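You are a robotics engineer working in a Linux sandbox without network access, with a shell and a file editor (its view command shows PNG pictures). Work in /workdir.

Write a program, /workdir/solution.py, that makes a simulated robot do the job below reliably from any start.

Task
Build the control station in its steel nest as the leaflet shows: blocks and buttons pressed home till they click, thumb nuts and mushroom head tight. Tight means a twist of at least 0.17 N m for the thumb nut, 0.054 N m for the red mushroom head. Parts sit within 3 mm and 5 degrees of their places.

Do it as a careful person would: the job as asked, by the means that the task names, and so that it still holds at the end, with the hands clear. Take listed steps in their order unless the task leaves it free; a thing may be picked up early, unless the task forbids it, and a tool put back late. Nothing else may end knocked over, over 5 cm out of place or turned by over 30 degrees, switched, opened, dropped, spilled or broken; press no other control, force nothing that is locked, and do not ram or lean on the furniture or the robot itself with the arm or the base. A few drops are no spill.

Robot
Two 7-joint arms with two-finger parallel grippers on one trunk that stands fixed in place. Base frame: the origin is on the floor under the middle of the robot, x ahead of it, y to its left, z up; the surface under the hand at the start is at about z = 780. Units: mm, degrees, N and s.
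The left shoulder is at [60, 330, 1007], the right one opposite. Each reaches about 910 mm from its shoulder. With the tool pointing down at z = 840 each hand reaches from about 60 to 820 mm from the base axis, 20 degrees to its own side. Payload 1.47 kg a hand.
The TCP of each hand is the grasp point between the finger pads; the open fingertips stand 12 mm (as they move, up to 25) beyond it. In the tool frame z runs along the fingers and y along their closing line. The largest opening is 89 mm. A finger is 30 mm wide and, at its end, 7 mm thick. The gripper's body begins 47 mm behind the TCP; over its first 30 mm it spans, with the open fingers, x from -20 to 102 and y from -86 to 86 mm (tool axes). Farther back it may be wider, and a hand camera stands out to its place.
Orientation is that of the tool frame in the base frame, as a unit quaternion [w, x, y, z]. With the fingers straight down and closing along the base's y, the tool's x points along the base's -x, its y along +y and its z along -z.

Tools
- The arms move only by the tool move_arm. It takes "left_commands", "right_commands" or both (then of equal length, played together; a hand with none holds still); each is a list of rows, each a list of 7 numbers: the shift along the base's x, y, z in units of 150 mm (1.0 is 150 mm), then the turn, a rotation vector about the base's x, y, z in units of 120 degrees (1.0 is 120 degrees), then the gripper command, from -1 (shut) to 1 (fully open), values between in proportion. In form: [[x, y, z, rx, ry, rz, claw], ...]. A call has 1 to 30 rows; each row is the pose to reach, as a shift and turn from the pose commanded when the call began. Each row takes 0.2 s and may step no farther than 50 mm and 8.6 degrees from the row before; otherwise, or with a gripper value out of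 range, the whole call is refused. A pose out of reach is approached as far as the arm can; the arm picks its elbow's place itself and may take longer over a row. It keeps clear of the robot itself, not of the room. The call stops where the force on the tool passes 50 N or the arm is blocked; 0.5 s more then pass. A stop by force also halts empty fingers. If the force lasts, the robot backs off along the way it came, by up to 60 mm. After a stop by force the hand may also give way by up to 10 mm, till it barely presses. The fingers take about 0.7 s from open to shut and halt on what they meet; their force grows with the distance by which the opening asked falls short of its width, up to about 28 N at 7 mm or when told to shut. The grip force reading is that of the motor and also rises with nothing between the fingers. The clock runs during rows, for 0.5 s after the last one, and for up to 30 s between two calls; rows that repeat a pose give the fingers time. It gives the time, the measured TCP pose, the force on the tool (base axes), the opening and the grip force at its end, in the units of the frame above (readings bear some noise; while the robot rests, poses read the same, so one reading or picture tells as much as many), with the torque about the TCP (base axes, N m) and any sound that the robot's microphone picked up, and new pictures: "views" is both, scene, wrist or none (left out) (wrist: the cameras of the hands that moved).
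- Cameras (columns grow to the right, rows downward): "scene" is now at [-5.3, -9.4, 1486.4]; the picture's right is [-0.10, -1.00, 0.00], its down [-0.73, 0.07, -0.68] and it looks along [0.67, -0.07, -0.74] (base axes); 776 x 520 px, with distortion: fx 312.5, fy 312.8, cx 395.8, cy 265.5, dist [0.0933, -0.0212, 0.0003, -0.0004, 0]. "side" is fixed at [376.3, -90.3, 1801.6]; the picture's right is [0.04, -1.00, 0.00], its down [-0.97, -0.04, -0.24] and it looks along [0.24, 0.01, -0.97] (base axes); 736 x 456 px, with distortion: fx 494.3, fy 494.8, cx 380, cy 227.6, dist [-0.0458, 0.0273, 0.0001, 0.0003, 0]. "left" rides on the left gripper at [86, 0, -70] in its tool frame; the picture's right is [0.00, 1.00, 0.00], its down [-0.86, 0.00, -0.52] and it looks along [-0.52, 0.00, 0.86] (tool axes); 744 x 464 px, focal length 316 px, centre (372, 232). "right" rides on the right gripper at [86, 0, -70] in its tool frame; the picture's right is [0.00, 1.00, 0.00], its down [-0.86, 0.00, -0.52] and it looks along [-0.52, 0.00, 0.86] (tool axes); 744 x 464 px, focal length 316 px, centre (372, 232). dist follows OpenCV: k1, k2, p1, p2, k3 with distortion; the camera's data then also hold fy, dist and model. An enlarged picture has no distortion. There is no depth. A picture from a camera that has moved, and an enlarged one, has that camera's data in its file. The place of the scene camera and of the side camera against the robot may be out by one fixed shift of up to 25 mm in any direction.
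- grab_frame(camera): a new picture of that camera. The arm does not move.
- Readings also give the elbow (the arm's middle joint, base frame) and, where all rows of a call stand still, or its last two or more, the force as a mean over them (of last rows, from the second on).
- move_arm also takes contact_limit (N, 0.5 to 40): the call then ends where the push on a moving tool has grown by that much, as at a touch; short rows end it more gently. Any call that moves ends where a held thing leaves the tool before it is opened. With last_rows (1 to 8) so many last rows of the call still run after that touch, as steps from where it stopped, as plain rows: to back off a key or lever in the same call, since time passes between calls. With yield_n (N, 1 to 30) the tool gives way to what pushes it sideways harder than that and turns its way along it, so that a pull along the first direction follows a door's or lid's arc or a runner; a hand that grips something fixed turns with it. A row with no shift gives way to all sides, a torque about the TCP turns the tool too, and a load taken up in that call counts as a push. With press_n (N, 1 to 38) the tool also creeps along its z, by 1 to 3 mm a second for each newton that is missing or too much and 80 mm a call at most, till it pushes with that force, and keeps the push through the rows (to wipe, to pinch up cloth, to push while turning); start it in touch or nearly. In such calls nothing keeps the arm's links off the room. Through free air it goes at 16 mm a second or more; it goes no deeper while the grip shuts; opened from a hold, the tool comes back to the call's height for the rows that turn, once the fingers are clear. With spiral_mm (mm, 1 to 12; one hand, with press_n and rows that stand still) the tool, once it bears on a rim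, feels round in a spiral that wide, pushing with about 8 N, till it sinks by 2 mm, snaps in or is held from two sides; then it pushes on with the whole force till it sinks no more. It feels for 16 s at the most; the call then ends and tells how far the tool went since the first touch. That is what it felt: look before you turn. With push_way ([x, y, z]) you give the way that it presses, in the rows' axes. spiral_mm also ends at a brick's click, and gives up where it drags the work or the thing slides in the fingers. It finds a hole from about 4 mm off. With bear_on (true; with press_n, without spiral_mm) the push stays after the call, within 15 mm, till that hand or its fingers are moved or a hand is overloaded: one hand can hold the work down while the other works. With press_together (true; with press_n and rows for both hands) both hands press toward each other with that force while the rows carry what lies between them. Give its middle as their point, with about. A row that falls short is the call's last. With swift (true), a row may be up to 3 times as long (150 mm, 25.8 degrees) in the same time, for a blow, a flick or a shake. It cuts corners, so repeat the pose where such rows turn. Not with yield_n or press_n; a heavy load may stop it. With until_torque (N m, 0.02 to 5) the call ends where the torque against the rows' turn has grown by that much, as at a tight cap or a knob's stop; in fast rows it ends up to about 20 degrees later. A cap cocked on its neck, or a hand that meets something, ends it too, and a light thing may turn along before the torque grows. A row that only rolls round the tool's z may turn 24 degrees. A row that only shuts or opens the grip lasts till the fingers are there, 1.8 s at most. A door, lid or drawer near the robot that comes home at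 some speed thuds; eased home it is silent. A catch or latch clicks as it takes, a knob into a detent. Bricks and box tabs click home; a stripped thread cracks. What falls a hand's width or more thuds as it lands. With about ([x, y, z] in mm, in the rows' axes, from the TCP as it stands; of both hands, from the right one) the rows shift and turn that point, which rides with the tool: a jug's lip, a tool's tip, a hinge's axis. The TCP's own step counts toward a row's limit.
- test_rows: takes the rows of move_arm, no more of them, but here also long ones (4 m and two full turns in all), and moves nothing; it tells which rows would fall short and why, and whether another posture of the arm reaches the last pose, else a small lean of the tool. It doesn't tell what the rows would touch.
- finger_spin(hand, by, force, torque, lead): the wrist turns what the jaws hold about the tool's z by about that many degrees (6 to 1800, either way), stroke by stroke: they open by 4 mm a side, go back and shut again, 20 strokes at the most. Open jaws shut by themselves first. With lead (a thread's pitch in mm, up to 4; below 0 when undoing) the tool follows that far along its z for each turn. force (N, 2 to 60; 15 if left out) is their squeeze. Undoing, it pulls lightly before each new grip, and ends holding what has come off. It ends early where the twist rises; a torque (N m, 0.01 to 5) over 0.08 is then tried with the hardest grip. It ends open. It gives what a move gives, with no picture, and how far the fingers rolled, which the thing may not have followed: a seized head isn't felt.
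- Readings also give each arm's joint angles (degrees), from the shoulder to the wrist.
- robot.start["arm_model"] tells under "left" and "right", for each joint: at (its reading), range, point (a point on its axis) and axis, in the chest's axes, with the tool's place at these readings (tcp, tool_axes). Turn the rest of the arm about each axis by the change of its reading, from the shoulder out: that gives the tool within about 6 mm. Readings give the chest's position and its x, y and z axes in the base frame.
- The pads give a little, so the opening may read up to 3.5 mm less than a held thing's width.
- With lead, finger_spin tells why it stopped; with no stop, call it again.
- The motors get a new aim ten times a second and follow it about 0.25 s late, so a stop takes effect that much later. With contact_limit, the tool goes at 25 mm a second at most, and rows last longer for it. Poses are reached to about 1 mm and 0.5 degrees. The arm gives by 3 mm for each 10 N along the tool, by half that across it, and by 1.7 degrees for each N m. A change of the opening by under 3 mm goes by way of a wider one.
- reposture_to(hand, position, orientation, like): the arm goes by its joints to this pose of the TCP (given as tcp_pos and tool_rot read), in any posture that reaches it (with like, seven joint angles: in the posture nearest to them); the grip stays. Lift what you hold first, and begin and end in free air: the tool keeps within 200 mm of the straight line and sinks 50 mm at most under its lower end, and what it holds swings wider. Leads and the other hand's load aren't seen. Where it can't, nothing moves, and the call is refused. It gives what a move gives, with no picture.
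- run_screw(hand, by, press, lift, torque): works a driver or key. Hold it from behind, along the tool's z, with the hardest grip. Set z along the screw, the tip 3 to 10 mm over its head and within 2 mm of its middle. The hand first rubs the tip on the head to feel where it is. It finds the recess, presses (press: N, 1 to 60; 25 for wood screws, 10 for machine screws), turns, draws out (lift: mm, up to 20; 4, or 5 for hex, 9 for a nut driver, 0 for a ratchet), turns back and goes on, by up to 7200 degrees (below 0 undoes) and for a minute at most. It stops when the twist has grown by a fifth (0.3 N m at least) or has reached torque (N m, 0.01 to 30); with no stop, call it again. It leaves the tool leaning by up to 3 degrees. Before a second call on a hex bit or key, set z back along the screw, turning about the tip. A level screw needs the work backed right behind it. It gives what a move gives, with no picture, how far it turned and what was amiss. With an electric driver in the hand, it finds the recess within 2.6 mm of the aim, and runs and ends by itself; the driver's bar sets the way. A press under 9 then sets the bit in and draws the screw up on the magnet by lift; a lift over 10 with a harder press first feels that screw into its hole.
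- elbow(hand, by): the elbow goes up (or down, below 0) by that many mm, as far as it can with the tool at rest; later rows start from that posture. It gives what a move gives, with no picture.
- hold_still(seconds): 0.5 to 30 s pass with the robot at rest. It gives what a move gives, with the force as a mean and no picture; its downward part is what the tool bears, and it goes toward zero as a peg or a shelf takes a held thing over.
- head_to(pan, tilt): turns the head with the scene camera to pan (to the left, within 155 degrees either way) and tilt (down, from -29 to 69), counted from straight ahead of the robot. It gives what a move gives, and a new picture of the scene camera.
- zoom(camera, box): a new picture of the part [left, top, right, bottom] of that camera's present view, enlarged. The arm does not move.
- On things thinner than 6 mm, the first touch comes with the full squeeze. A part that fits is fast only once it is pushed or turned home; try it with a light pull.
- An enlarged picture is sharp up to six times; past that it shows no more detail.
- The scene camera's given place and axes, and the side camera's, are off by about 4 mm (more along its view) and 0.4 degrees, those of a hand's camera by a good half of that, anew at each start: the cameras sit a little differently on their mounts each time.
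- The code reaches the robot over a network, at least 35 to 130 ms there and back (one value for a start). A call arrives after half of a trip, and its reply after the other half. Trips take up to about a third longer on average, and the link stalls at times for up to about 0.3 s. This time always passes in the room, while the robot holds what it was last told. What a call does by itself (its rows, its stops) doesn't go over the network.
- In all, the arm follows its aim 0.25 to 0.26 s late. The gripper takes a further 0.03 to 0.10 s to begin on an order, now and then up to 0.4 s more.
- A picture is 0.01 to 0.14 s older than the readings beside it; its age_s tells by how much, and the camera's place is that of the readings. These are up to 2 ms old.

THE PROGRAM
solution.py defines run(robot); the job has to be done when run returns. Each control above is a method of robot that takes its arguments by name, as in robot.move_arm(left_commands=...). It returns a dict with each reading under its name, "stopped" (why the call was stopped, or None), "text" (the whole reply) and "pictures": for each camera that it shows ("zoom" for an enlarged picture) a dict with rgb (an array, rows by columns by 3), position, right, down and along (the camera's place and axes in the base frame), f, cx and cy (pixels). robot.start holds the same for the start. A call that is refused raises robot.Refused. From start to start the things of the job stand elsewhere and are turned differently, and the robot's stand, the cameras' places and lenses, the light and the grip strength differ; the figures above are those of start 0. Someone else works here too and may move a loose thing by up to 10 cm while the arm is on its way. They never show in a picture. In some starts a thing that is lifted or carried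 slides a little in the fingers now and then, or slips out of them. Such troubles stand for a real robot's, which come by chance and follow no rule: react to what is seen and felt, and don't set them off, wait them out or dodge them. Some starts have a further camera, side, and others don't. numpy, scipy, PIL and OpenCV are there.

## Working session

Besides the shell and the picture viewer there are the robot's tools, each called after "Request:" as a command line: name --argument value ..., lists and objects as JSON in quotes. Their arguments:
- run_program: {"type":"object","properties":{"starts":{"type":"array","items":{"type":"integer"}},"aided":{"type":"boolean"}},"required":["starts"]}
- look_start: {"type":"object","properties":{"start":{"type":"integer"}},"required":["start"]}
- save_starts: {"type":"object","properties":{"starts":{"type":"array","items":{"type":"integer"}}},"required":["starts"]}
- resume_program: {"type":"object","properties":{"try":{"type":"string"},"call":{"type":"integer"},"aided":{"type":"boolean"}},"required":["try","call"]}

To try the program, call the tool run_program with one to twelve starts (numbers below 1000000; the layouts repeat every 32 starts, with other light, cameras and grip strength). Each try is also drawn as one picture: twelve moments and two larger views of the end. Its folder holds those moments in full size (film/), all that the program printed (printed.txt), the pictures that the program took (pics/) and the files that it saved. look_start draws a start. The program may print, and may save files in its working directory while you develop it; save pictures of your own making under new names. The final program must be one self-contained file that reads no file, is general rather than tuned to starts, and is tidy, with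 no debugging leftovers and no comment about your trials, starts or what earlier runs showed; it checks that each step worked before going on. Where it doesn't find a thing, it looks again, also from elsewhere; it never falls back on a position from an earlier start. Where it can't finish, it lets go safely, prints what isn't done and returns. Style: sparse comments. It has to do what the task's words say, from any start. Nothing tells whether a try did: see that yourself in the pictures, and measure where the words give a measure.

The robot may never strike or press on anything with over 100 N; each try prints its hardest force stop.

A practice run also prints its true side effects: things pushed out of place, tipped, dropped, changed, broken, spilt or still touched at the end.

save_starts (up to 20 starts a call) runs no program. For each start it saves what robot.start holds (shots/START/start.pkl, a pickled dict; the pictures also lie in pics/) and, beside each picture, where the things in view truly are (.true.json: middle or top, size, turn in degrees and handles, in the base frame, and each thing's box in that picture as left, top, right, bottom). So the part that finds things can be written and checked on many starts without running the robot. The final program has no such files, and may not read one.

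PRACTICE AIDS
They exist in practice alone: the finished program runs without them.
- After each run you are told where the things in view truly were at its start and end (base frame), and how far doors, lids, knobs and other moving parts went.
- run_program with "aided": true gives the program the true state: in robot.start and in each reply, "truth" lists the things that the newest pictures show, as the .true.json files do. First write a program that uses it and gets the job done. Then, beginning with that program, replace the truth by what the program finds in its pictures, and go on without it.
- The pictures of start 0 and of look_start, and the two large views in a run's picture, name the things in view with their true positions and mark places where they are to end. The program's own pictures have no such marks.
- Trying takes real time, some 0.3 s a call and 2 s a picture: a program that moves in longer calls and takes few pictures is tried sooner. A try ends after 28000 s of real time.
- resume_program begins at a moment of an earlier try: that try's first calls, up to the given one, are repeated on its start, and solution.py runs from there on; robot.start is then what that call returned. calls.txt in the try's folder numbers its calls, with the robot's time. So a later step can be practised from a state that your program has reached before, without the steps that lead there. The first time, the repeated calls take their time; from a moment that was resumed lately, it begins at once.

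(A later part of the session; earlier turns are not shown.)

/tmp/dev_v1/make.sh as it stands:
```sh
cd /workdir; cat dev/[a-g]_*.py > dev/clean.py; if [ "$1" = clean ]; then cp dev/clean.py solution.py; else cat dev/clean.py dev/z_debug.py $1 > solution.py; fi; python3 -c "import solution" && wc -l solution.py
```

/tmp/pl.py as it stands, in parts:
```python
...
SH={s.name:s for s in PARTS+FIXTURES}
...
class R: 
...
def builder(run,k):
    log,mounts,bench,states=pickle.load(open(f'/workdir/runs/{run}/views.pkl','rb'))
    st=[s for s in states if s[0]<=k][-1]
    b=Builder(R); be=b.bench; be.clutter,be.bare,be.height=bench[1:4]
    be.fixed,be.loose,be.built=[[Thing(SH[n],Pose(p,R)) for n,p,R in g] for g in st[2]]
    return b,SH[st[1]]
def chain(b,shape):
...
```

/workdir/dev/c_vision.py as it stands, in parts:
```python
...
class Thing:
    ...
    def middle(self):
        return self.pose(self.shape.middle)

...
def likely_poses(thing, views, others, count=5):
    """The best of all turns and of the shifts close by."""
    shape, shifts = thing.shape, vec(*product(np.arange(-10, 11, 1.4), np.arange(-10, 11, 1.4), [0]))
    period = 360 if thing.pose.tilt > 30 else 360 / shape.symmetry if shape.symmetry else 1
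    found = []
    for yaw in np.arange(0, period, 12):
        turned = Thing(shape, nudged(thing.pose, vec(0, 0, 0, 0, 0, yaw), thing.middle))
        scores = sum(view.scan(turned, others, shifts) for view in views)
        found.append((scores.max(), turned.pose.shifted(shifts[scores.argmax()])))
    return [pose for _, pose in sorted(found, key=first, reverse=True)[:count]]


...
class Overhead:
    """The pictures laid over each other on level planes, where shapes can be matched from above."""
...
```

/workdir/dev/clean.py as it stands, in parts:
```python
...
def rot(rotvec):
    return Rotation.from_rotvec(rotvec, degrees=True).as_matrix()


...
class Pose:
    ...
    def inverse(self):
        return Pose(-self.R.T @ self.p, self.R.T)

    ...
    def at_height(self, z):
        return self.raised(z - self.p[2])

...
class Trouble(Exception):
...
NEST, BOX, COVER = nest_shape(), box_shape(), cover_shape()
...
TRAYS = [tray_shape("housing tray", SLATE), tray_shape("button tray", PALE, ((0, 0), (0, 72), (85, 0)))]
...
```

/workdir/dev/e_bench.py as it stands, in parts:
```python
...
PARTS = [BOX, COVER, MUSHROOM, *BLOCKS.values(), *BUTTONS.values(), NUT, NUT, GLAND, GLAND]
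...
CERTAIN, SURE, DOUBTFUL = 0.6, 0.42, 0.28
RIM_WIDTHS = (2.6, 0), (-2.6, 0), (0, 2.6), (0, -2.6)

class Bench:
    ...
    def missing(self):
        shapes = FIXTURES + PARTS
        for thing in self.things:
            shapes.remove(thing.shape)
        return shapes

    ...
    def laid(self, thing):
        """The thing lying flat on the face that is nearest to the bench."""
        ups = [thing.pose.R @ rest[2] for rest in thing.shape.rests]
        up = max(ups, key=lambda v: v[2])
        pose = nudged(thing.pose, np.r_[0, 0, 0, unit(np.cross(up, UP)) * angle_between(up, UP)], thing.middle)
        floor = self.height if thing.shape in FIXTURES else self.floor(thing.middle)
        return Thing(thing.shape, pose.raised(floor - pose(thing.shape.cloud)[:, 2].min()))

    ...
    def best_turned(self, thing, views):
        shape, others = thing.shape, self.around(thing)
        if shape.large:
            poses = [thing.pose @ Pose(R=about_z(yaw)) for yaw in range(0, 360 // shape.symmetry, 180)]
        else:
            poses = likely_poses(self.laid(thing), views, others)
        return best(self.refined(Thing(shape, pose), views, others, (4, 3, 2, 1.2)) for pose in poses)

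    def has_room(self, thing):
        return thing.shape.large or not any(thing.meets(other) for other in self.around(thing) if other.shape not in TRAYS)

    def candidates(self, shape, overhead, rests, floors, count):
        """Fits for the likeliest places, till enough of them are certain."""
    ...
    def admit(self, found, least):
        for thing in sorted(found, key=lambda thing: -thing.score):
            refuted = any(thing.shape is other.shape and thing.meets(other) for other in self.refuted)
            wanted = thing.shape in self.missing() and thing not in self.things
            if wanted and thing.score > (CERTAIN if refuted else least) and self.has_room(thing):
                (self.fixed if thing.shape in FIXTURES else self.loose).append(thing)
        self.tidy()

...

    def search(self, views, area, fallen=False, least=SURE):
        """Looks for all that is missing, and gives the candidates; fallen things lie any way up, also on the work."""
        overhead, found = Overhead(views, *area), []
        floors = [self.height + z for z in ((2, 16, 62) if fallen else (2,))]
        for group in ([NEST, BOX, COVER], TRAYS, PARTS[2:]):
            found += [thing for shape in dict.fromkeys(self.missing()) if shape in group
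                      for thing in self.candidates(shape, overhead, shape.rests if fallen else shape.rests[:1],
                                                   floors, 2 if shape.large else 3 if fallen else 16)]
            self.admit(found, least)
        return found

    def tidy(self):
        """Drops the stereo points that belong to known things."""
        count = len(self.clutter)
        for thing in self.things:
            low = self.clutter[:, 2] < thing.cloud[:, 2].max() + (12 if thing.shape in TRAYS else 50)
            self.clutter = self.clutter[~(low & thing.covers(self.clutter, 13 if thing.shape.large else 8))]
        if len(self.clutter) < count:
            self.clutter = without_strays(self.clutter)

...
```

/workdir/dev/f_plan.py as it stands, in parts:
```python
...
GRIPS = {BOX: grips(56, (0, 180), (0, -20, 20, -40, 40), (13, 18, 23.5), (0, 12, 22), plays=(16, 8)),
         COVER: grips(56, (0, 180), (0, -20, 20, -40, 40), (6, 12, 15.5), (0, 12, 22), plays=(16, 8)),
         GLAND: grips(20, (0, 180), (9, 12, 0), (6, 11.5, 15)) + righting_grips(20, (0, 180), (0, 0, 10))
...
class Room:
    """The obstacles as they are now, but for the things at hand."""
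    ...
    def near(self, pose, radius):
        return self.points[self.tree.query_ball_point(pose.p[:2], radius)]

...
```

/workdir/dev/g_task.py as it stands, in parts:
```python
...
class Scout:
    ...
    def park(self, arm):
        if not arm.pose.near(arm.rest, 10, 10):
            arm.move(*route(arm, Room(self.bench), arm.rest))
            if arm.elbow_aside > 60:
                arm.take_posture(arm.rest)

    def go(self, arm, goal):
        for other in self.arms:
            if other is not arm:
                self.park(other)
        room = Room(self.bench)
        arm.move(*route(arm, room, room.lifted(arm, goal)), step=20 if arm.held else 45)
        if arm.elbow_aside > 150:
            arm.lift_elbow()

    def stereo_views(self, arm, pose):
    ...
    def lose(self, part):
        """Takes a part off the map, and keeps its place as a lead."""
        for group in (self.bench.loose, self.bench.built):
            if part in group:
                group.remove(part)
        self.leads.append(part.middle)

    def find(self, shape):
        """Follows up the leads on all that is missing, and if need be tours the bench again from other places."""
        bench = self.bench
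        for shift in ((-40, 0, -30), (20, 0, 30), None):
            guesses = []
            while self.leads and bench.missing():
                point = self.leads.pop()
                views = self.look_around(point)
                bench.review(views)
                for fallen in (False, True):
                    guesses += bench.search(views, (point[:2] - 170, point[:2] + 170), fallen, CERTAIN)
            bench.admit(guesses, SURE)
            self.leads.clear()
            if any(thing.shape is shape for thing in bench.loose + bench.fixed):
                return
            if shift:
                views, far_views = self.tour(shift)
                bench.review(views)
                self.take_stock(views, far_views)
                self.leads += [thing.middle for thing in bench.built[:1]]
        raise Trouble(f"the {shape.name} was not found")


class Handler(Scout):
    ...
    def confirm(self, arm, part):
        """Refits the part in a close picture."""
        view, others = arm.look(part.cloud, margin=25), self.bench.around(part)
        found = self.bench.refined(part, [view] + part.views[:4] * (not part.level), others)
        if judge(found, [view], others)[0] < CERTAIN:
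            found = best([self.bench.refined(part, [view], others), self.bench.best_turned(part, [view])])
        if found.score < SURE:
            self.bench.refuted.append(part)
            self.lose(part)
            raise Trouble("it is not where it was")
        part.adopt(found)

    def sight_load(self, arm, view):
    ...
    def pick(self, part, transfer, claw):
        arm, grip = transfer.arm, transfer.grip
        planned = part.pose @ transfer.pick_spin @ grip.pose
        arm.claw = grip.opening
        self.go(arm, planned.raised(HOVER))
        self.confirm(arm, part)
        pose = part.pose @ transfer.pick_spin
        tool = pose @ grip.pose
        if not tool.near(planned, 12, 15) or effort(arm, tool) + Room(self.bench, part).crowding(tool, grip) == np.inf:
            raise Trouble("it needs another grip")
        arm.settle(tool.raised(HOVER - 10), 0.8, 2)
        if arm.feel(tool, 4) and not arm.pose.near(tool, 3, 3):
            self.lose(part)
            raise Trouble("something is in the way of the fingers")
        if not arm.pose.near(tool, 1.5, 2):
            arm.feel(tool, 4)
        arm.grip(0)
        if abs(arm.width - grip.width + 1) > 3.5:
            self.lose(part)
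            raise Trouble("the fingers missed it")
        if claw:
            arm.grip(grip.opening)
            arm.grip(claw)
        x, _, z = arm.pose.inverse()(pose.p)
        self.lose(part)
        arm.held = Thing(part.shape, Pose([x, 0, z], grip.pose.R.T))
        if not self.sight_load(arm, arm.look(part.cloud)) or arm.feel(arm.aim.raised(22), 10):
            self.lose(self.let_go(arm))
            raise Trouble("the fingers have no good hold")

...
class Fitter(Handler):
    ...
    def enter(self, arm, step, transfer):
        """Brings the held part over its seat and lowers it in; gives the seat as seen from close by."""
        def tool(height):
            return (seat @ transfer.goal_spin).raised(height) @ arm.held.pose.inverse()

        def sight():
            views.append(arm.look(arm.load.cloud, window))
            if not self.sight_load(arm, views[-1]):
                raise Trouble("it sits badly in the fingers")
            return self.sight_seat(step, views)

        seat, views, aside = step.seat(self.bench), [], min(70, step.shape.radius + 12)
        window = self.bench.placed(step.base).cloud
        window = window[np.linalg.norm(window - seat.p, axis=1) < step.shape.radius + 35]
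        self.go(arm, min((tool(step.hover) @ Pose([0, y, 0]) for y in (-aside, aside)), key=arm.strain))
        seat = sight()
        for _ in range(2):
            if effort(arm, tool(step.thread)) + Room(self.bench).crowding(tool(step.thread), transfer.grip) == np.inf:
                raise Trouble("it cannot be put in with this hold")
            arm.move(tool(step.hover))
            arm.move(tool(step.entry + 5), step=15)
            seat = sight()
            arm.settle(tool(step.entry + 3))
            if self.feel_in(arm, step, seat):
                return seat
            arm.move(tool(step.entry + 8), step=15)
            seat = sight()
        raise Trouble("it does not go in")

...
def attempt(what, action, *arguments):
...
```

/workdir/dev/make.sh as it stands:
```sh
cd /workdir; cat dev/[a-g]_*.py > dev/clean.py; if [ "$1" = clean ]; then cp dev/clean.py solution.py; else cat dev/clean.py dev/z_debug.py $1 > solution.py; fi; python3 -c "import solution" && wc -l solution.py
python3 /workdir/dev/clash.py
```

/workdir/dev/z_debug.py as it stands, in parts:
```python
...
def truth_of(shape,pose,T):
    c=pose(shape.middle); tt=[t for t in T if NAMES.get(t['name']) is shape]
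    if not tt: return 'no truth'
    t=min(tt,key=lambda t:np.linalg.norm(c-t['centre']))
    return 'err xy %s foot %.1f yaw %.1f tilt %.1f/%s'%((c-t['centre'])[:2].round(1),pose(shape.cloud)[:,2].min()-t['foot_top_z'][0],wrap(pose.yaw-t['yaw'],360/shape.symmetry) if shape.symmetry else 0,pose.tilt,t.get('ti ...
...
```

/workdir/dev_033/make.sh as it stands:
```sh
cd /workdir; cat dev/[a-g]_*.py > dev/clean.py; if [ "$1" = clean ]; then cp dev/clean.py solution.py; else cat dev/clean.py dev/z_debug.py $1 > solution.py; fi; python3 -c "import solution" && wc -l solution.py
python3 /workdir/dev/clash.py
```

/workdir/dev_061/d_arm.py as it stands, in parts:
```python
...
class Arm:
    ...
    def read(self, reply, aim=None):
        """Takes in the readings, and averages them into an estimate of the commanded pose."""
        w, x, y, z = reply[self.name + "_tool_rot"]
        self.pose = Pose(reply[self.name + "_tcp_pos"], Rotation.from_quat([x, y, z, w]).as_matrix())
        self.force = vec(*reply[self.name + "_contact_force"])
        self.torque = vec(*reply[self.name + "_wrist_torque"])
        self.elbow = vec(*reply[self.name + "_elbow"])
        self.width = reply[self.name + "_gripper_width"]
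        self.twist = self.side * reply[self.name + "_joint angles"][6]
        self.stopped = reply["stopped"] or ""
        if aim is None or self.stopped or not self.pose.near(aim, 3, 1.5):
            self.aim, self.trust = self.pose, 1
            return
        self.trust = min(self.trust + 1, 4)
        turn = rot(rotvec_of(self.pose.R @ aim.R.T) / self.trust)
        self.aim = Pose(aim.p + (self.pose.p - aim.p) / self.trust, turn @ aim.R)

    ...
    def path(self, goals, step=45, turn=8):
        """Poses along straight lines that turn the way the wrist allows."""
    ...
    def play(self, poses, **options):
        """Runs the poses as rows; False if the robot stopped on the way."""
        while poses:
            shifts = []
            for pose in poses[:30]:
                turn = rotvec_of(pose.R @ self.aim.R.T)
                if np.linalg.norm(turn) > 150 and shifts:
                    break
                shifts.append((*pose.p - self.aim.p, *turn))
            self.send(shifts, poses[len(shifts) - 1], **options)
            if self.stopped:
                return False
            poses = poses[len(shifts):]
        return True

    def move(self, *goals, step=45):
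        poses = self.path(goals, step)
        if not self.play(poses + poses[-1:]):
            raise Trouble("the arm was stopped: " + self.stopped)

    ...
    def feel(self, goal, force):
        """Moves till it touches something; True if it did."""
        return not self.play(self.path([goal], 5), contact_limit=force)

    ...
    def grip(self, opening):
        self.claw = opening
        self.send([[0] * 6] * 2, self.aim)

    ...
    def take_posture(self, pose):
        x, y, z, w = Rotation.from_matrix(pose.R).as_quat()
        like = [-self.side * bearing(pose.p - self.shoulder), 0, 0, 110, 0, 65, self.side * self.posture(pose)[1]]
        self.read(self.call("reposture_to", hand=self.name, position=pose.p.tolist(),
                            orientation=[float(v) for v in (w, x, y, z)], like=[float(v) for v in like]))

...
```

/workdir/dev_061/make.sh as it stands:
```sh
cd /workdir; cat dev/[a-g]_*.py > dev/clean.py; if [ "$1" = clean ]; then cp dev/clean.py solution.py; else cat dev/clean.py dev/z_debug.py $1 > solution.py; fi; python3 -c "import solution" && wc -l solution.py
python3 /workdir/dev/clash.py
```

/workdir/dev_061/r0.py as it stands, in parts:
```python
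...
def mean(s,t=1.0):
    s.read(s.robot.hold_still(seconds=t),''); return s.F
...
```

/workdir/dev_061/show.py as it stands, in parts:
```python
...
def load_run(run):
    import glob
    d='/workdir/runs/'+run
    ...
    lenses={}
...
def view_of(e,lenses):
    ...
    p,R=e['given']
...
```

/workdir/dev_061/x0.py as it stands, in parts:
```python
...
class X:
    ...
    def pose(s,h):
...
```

View /tmp/m.png

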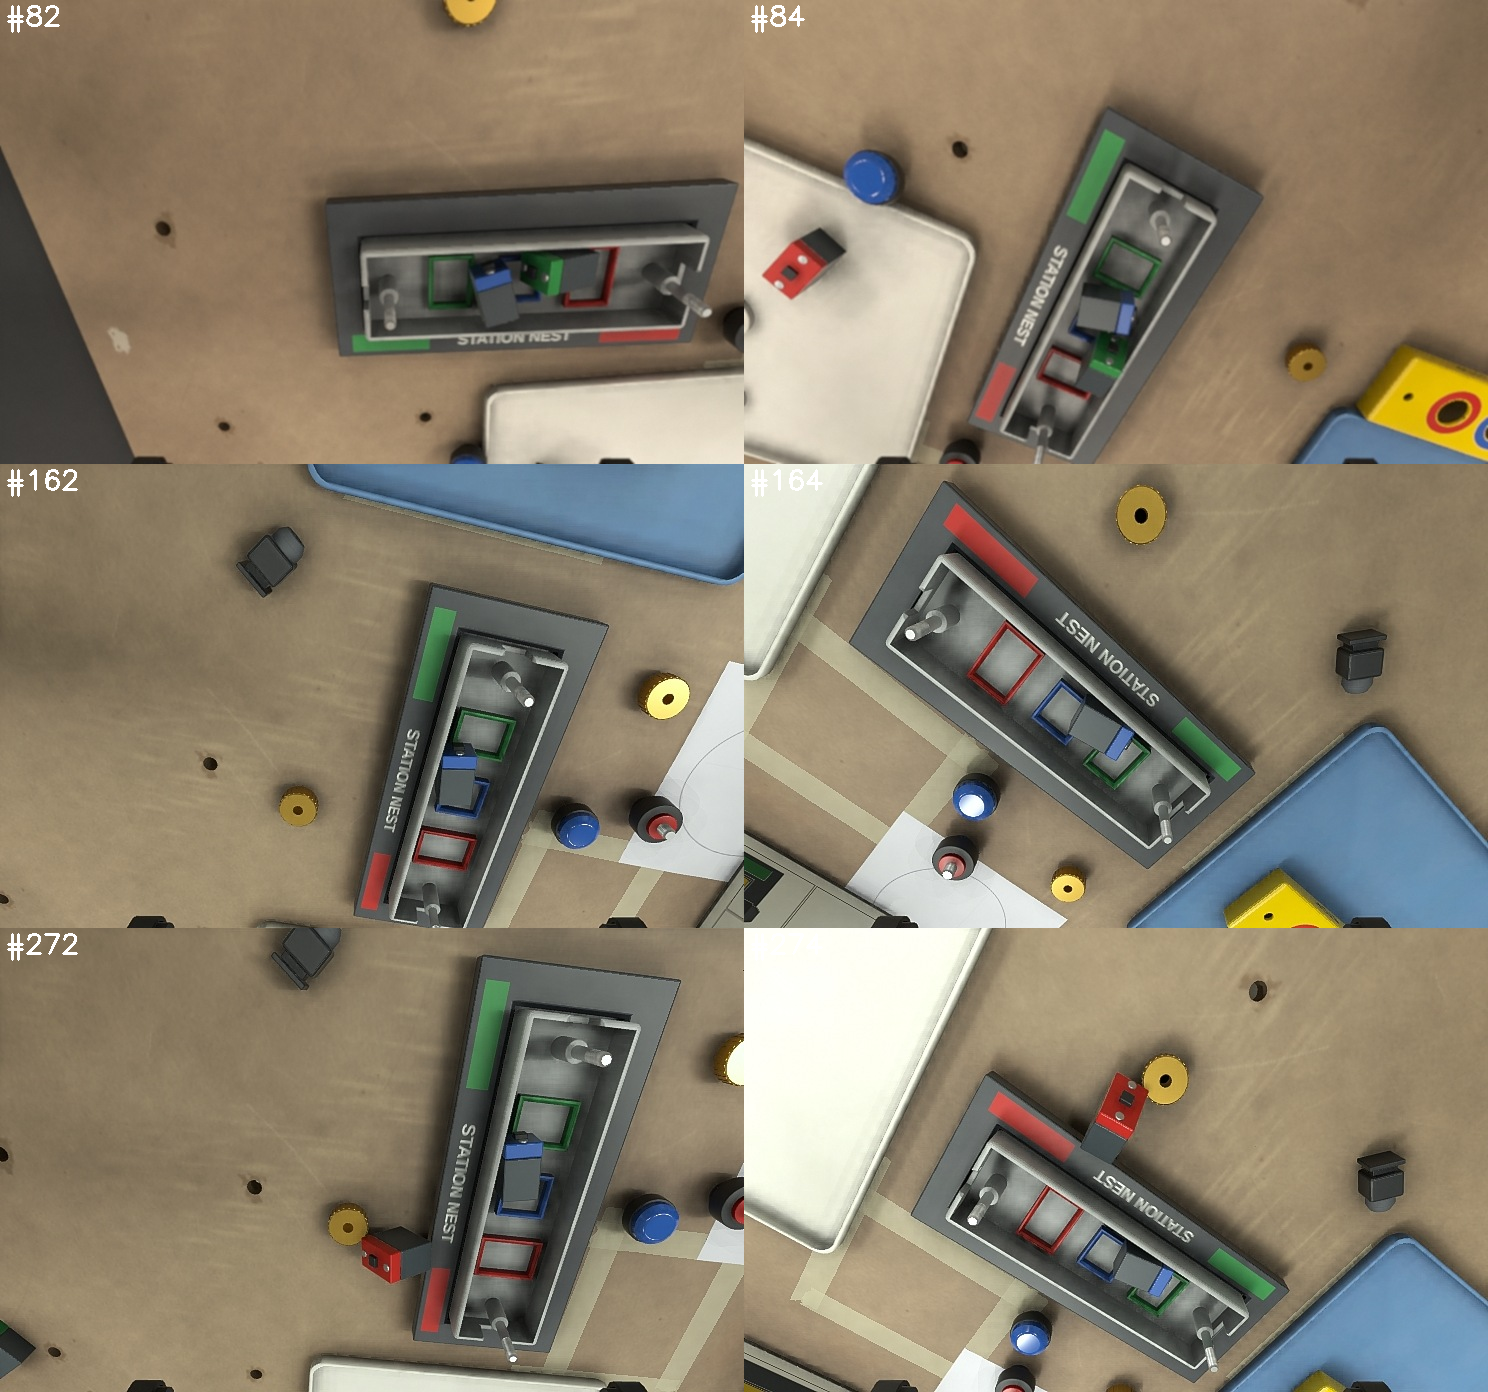

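```bash
cd /workdir; for f in runs/0{59,60,61,62}_*/log.txt; do grep " went " $f | sed 's/^\[ *[0-9]* c\([0-9]*\)\].*\] *-\?[0-9]* \[/\1 /; s/\].*//' | awk -v f=$f '{if($7<0) s=s" "$1} END{if(s) print f,substr(s,1,80)}'; done; python3 - <<'E'
p='dev/e_bench.py'; s=open(p).read()
s=s.replace('''            poses = likely_poses(self.laid(thing), views, others)
''','''            laid = self.laid(thing)
            poses = likely_poses(laid if laid.pose.near(thing.pose, 10, 15) else thing, views, others)
''')
old=s[s.index("    def search"):s.index("    def tidy")]
new='''    def search(self, views, area, attitude=STANDING, least=SURE):
        """Looks for all that is missing, and gives the candidates; fallen and leaning things may be on the work."""
        overhead, found = Overhead(views, *area), []
        floors = [self.height + z for z in {STANDING: (2,), FALLEN: (2, 20, 62), LEANING: (2, 16)}[attitude]]
        for group in ([NEST, BOX, COVER], TRAYS, PARTS[2:]):
            for shape in dict.fromkeys(shape for shape in self.missing() if shape in group):
                rests = {STANDING: shape.rests[:1], FALLEN: shape.rests, LEANING: LEANS}[attitude]
                count = 2 if shape.large else 16 if attitude == STANDING else 3
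                found += self.candidates(shape, overhead, rests, floors, count)
            self.admit(found, least)
        return found

'''
s=s.replace(old,new)
s=s.replace("RIM_WIDTHS =","STANDING, FALLEN, LEANING = range(3)\nLEANS = [rot(angle * axis) for angle, axis in product((25, 50, 70), np.eye(3)[:2])]\nRIM_WIDTHS =")
open(p,'w').write(s)
p='dev/c_vision.py'; s=open(p).read()
s=s.replace("period = 360 if thing.pose.tilt > 30 else","period = 360 if thing.pose.tilt > 15 else"); open(p,'w').write(s)
p='dev/g_task.py'; s=open(p).read()
s=s.replace('''                for fallen in (False, True):
                    guesses += bench.search(views, (point[:2] - 170, point[:2] + 170), fallen, CERTAIN)
''','''                for attitude in (STANDING, FALLEN, LEANING):
                    guesses += bench.search(views, (point[:2] - 170, point[:2] + 170), attitude, CERTAIN)
''')
s=s.replace('''        x, _, z = arm.pose.inverse()(pose.p)
        self.lose(part)
        arm.held = Thing(part.shape, Pose([x, 0, z], grip.pose.R.T))
''','''        self.lose(part)
        arm.held = Thing(part.shape, grip.pose.inverse())
        arm.held.pose.p[::2] = arm.pose.inverse()(pose.p)[::2]
''')
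s=s.replace('''            if arm.elbow_aside > 60:
                arm.take_posture(arm.rest)
''','''            if arm.elbow_aside > 60 or arm.wrist_flipped:
                arm.take_posture(arm.rest)
''')
s=s.replace('''                self.park(other)
        room = Room(self.bench)
''','''                self.park(other)
        if arm.wrist_flipped and not arm.held:
            arm.move(arm.aim.at_height(arm.rest.p[2]))
            attempt("turning the hand", arm.take_posture, arm.rest)
        room = Room(self.bench)
''')
s=s.replace('''            arm.move(tool(step.entry + 5), step=15)
''','''            if arm.feel(tool(step.entry + 5), 10) and not arm.pose.near(tool(step.entry + 5), 5, 5):
                raise Trouble("something is in its way")
''')
open(p,'w').write(s)
p='dev/d_arm.py'; s=open(p).read()
s=s.replace('''        self.twist = self.side * reply[self.name + "_joint angles"][6]
''','''        *_, bend, twist = reply[self.name + "_joint angles"]
        self.wrist_flipped, self.twist = bend < 0, self.side * twist
''')
s=s.replace('''            poses = poses[len(shifts):]
        return True
''','''            poses = poses[len(shifts):]
            if poses and not poses[0].near(self.aim, 49.5, 8.5):
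                poses = self.path(poses[:1]) + poses[1:]
        return True
''')
open(p,'w').write(s)
p='dev/f_plan.py'; s=open(p).read()
s=s.replace("(6, 12, 15.5), (0, 12, 22)","(6, 12, 15.5, 19), (0, 12, 22)"); open(p,'w').write(s)
E
cat > /tmp/se.py <<'E'
import sys,re; sys.path.insert(0,'/tmp')
from pl import *
from show import load_run,view_of
cases=(('062_start76',229,['green contact block','blue lamp block']),('062_start78',429,['blue lamp block']),('062_start78',703,['red contact block']),('061_start46',589,['gland']),('061_start42',336,['red contact block']),('062_start75',400,['thumb nut']))
for run,c,names in cases[int(sys.argv[1])::2]:
    log,lenses,_=load_run(run)
    line=[l for l in open(f'/workdir/runs/{run}/log.txt') if ' c%d] search'%c in l][0]; n=int(re.search(r'views \[(\d+)',line)[1])
    views=[view_of(log[i-1],lenses) for i in range(n,n+4)]; T=[t for v in views for t in v.truth]
    b,_=builder(run,c-1); be=b.bench; p=np.mean([v.tool.p for v in views],0)+[25,0,0]
    for name in names:
        ts=[t for t in be.loose if t.shape.name==name]
        if ts: be.loose.remove(ts[0])
    for s in be.missing():
        if s.name not in names: be.loose.append(Thing(s,Pose([900,700,780])))
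    t0=time.time(); g=[]
    for a in range(3): g+=be.search(views,(p[:2]-170,p[:2]+170),a,CERTAIN)
    be.admit(g,SURE); print(run,c,'%.0fs'%(time.time()-t0),'missing',[s.name for s in be.missing()])
    for name in names:
        for t in sorted([t for t in g if t.shape.name==name],key=lambda t:-t.score-(t in be.loose))[:2]: print('    ',t in be.loose,be.has_room(t),t.shape.name,'%.2f'%t.score,t.middle.round(),truth_of(t.shape,t.pose,T),flush=True)
        if SH[name] not in be.missing(): print('     ',chain(b,SH[name]),flush=True)
E
export OMP_NUM_THREADS=1 OPENBLAS_NUM_THREADS=1; timeout 260 python3 /tmp/se.py 0 > /tmp/o1 2>&1 & timeout 260 python3 /tmp/se.py 1 > /tmp/o2 2>&1; wait; cat /tmp/o1 /tmp/o2 | sed 's/\. /,/g; s/\.\]/]/g; s/  */ /g'
```

```text
runs/061_start45/log.txt  659 666 671 673 676 678 680 689 757 760 765 767 770 773 776
runs/062_start76/log.txt  125 127 130 132 136 138 140 142 144 146 150 152 154 156 158 160 164 166 168 170
062_start76 229 46s missing []
 True True green contact block 0.66 [473, 81,815] err xy [0.4 0.1] foot 1.2 yaw 0.6 tilt 71.5/69
 False False green contact block 0.50 [475, 81,819] err xy [ 2, -0.1] foot 7.1 yaw -0.3 tilt 82.9/69
 FAIL 2s
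 True True blue lamp block 0.55 [439, 70,812] err xy [0.1 0.6] foot -0.1 yaw -0.6 tilt 91.7/90
 False False blue lamp block 0.43 [439, 70,813] err xy [0.2 1,] foot 1.2 yaw 36.3 tilt 91.1/90
 [510,190] t0 c15 1s -> DIRECT c0 0s
062_start78 703 19s missing []
 True True red contact block 0.77 [491, 84,804] err xy [1, 0.1] foot 1.0 yaw 0.1 tilt 56.3/55
 False False red contact block 0.33 [495, 85,796] err xy [5.3 1,] foot 0.3 yaw -2.3 tilt 90.0/55
 [390, 40] t0 c1 0s -> DIRECT c1 0s
061_start42 336 21s missing ['red contact block']
 False False red contact block 0.56 [616,148,797] err xy [-196.1 176.9] foot -0.4 yaw 21.2 tilt 180.0/90
 False True red contact block 0.39 [652,198,814] err xy [-159.6 227.3] foot 16.2 yaw 52.0 tilt 174.6/90
062_start78 429 31s missing []
 True True blue lamp block 0.53 [552,151,813] err xy [1.1 0.7] foot 0.0 yaw 0.2 tilt 88.7/90
 False False blue lamp block 0.47 [551,150,813] err xy [-0.1 0.4] foot 1.6 yaw 0.9 tilt 89.7/90
 [402,160] t90 c14 1s -> [420,160] t0 c11 0s -> DIRECT c0 0s
061_start46 589 25s missing []
 True True gland 0.50 [578, 66,816] err xy [15.7 39.9] foot 0.5 yaw 17.5 tilt 85.9/3
 False False gland 0.45 [544, 66,812] err xy [-17.6 39.8] foot -4.3 yaw -94.2 tilt 72.7/3
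 FAIL 0s
062_start75 400 0s missing []
 True True thumb nut 0.69 [384, -4,787] err xy [-19, -58.2] foot -68.8 yaw 0.0 tilt 1.1/0
 False False thumb nut 0.00 [379, 19,788] err xy [-23.6 -35,] foot -68.1 yaw 0.0 tilt 0.0/0
 DIRECT c1 0s
```

```bash
cd /workdir && python3 dev/clash.py u; sh dev/make.sh clean; wc solution.py; python3 -m pyflakes solution.py 2>&1 | head; grep -n "debug\|dbg\|truth\|open(" solution.py | head -20
```

```text
twice: []
undefined: set()
unused: {'run'}
unused attrs: set()
1947 solution.py
twice: []
undefined: set()
 1947 11076 94440 solution.py
python3.13: No module named pyflakes
```

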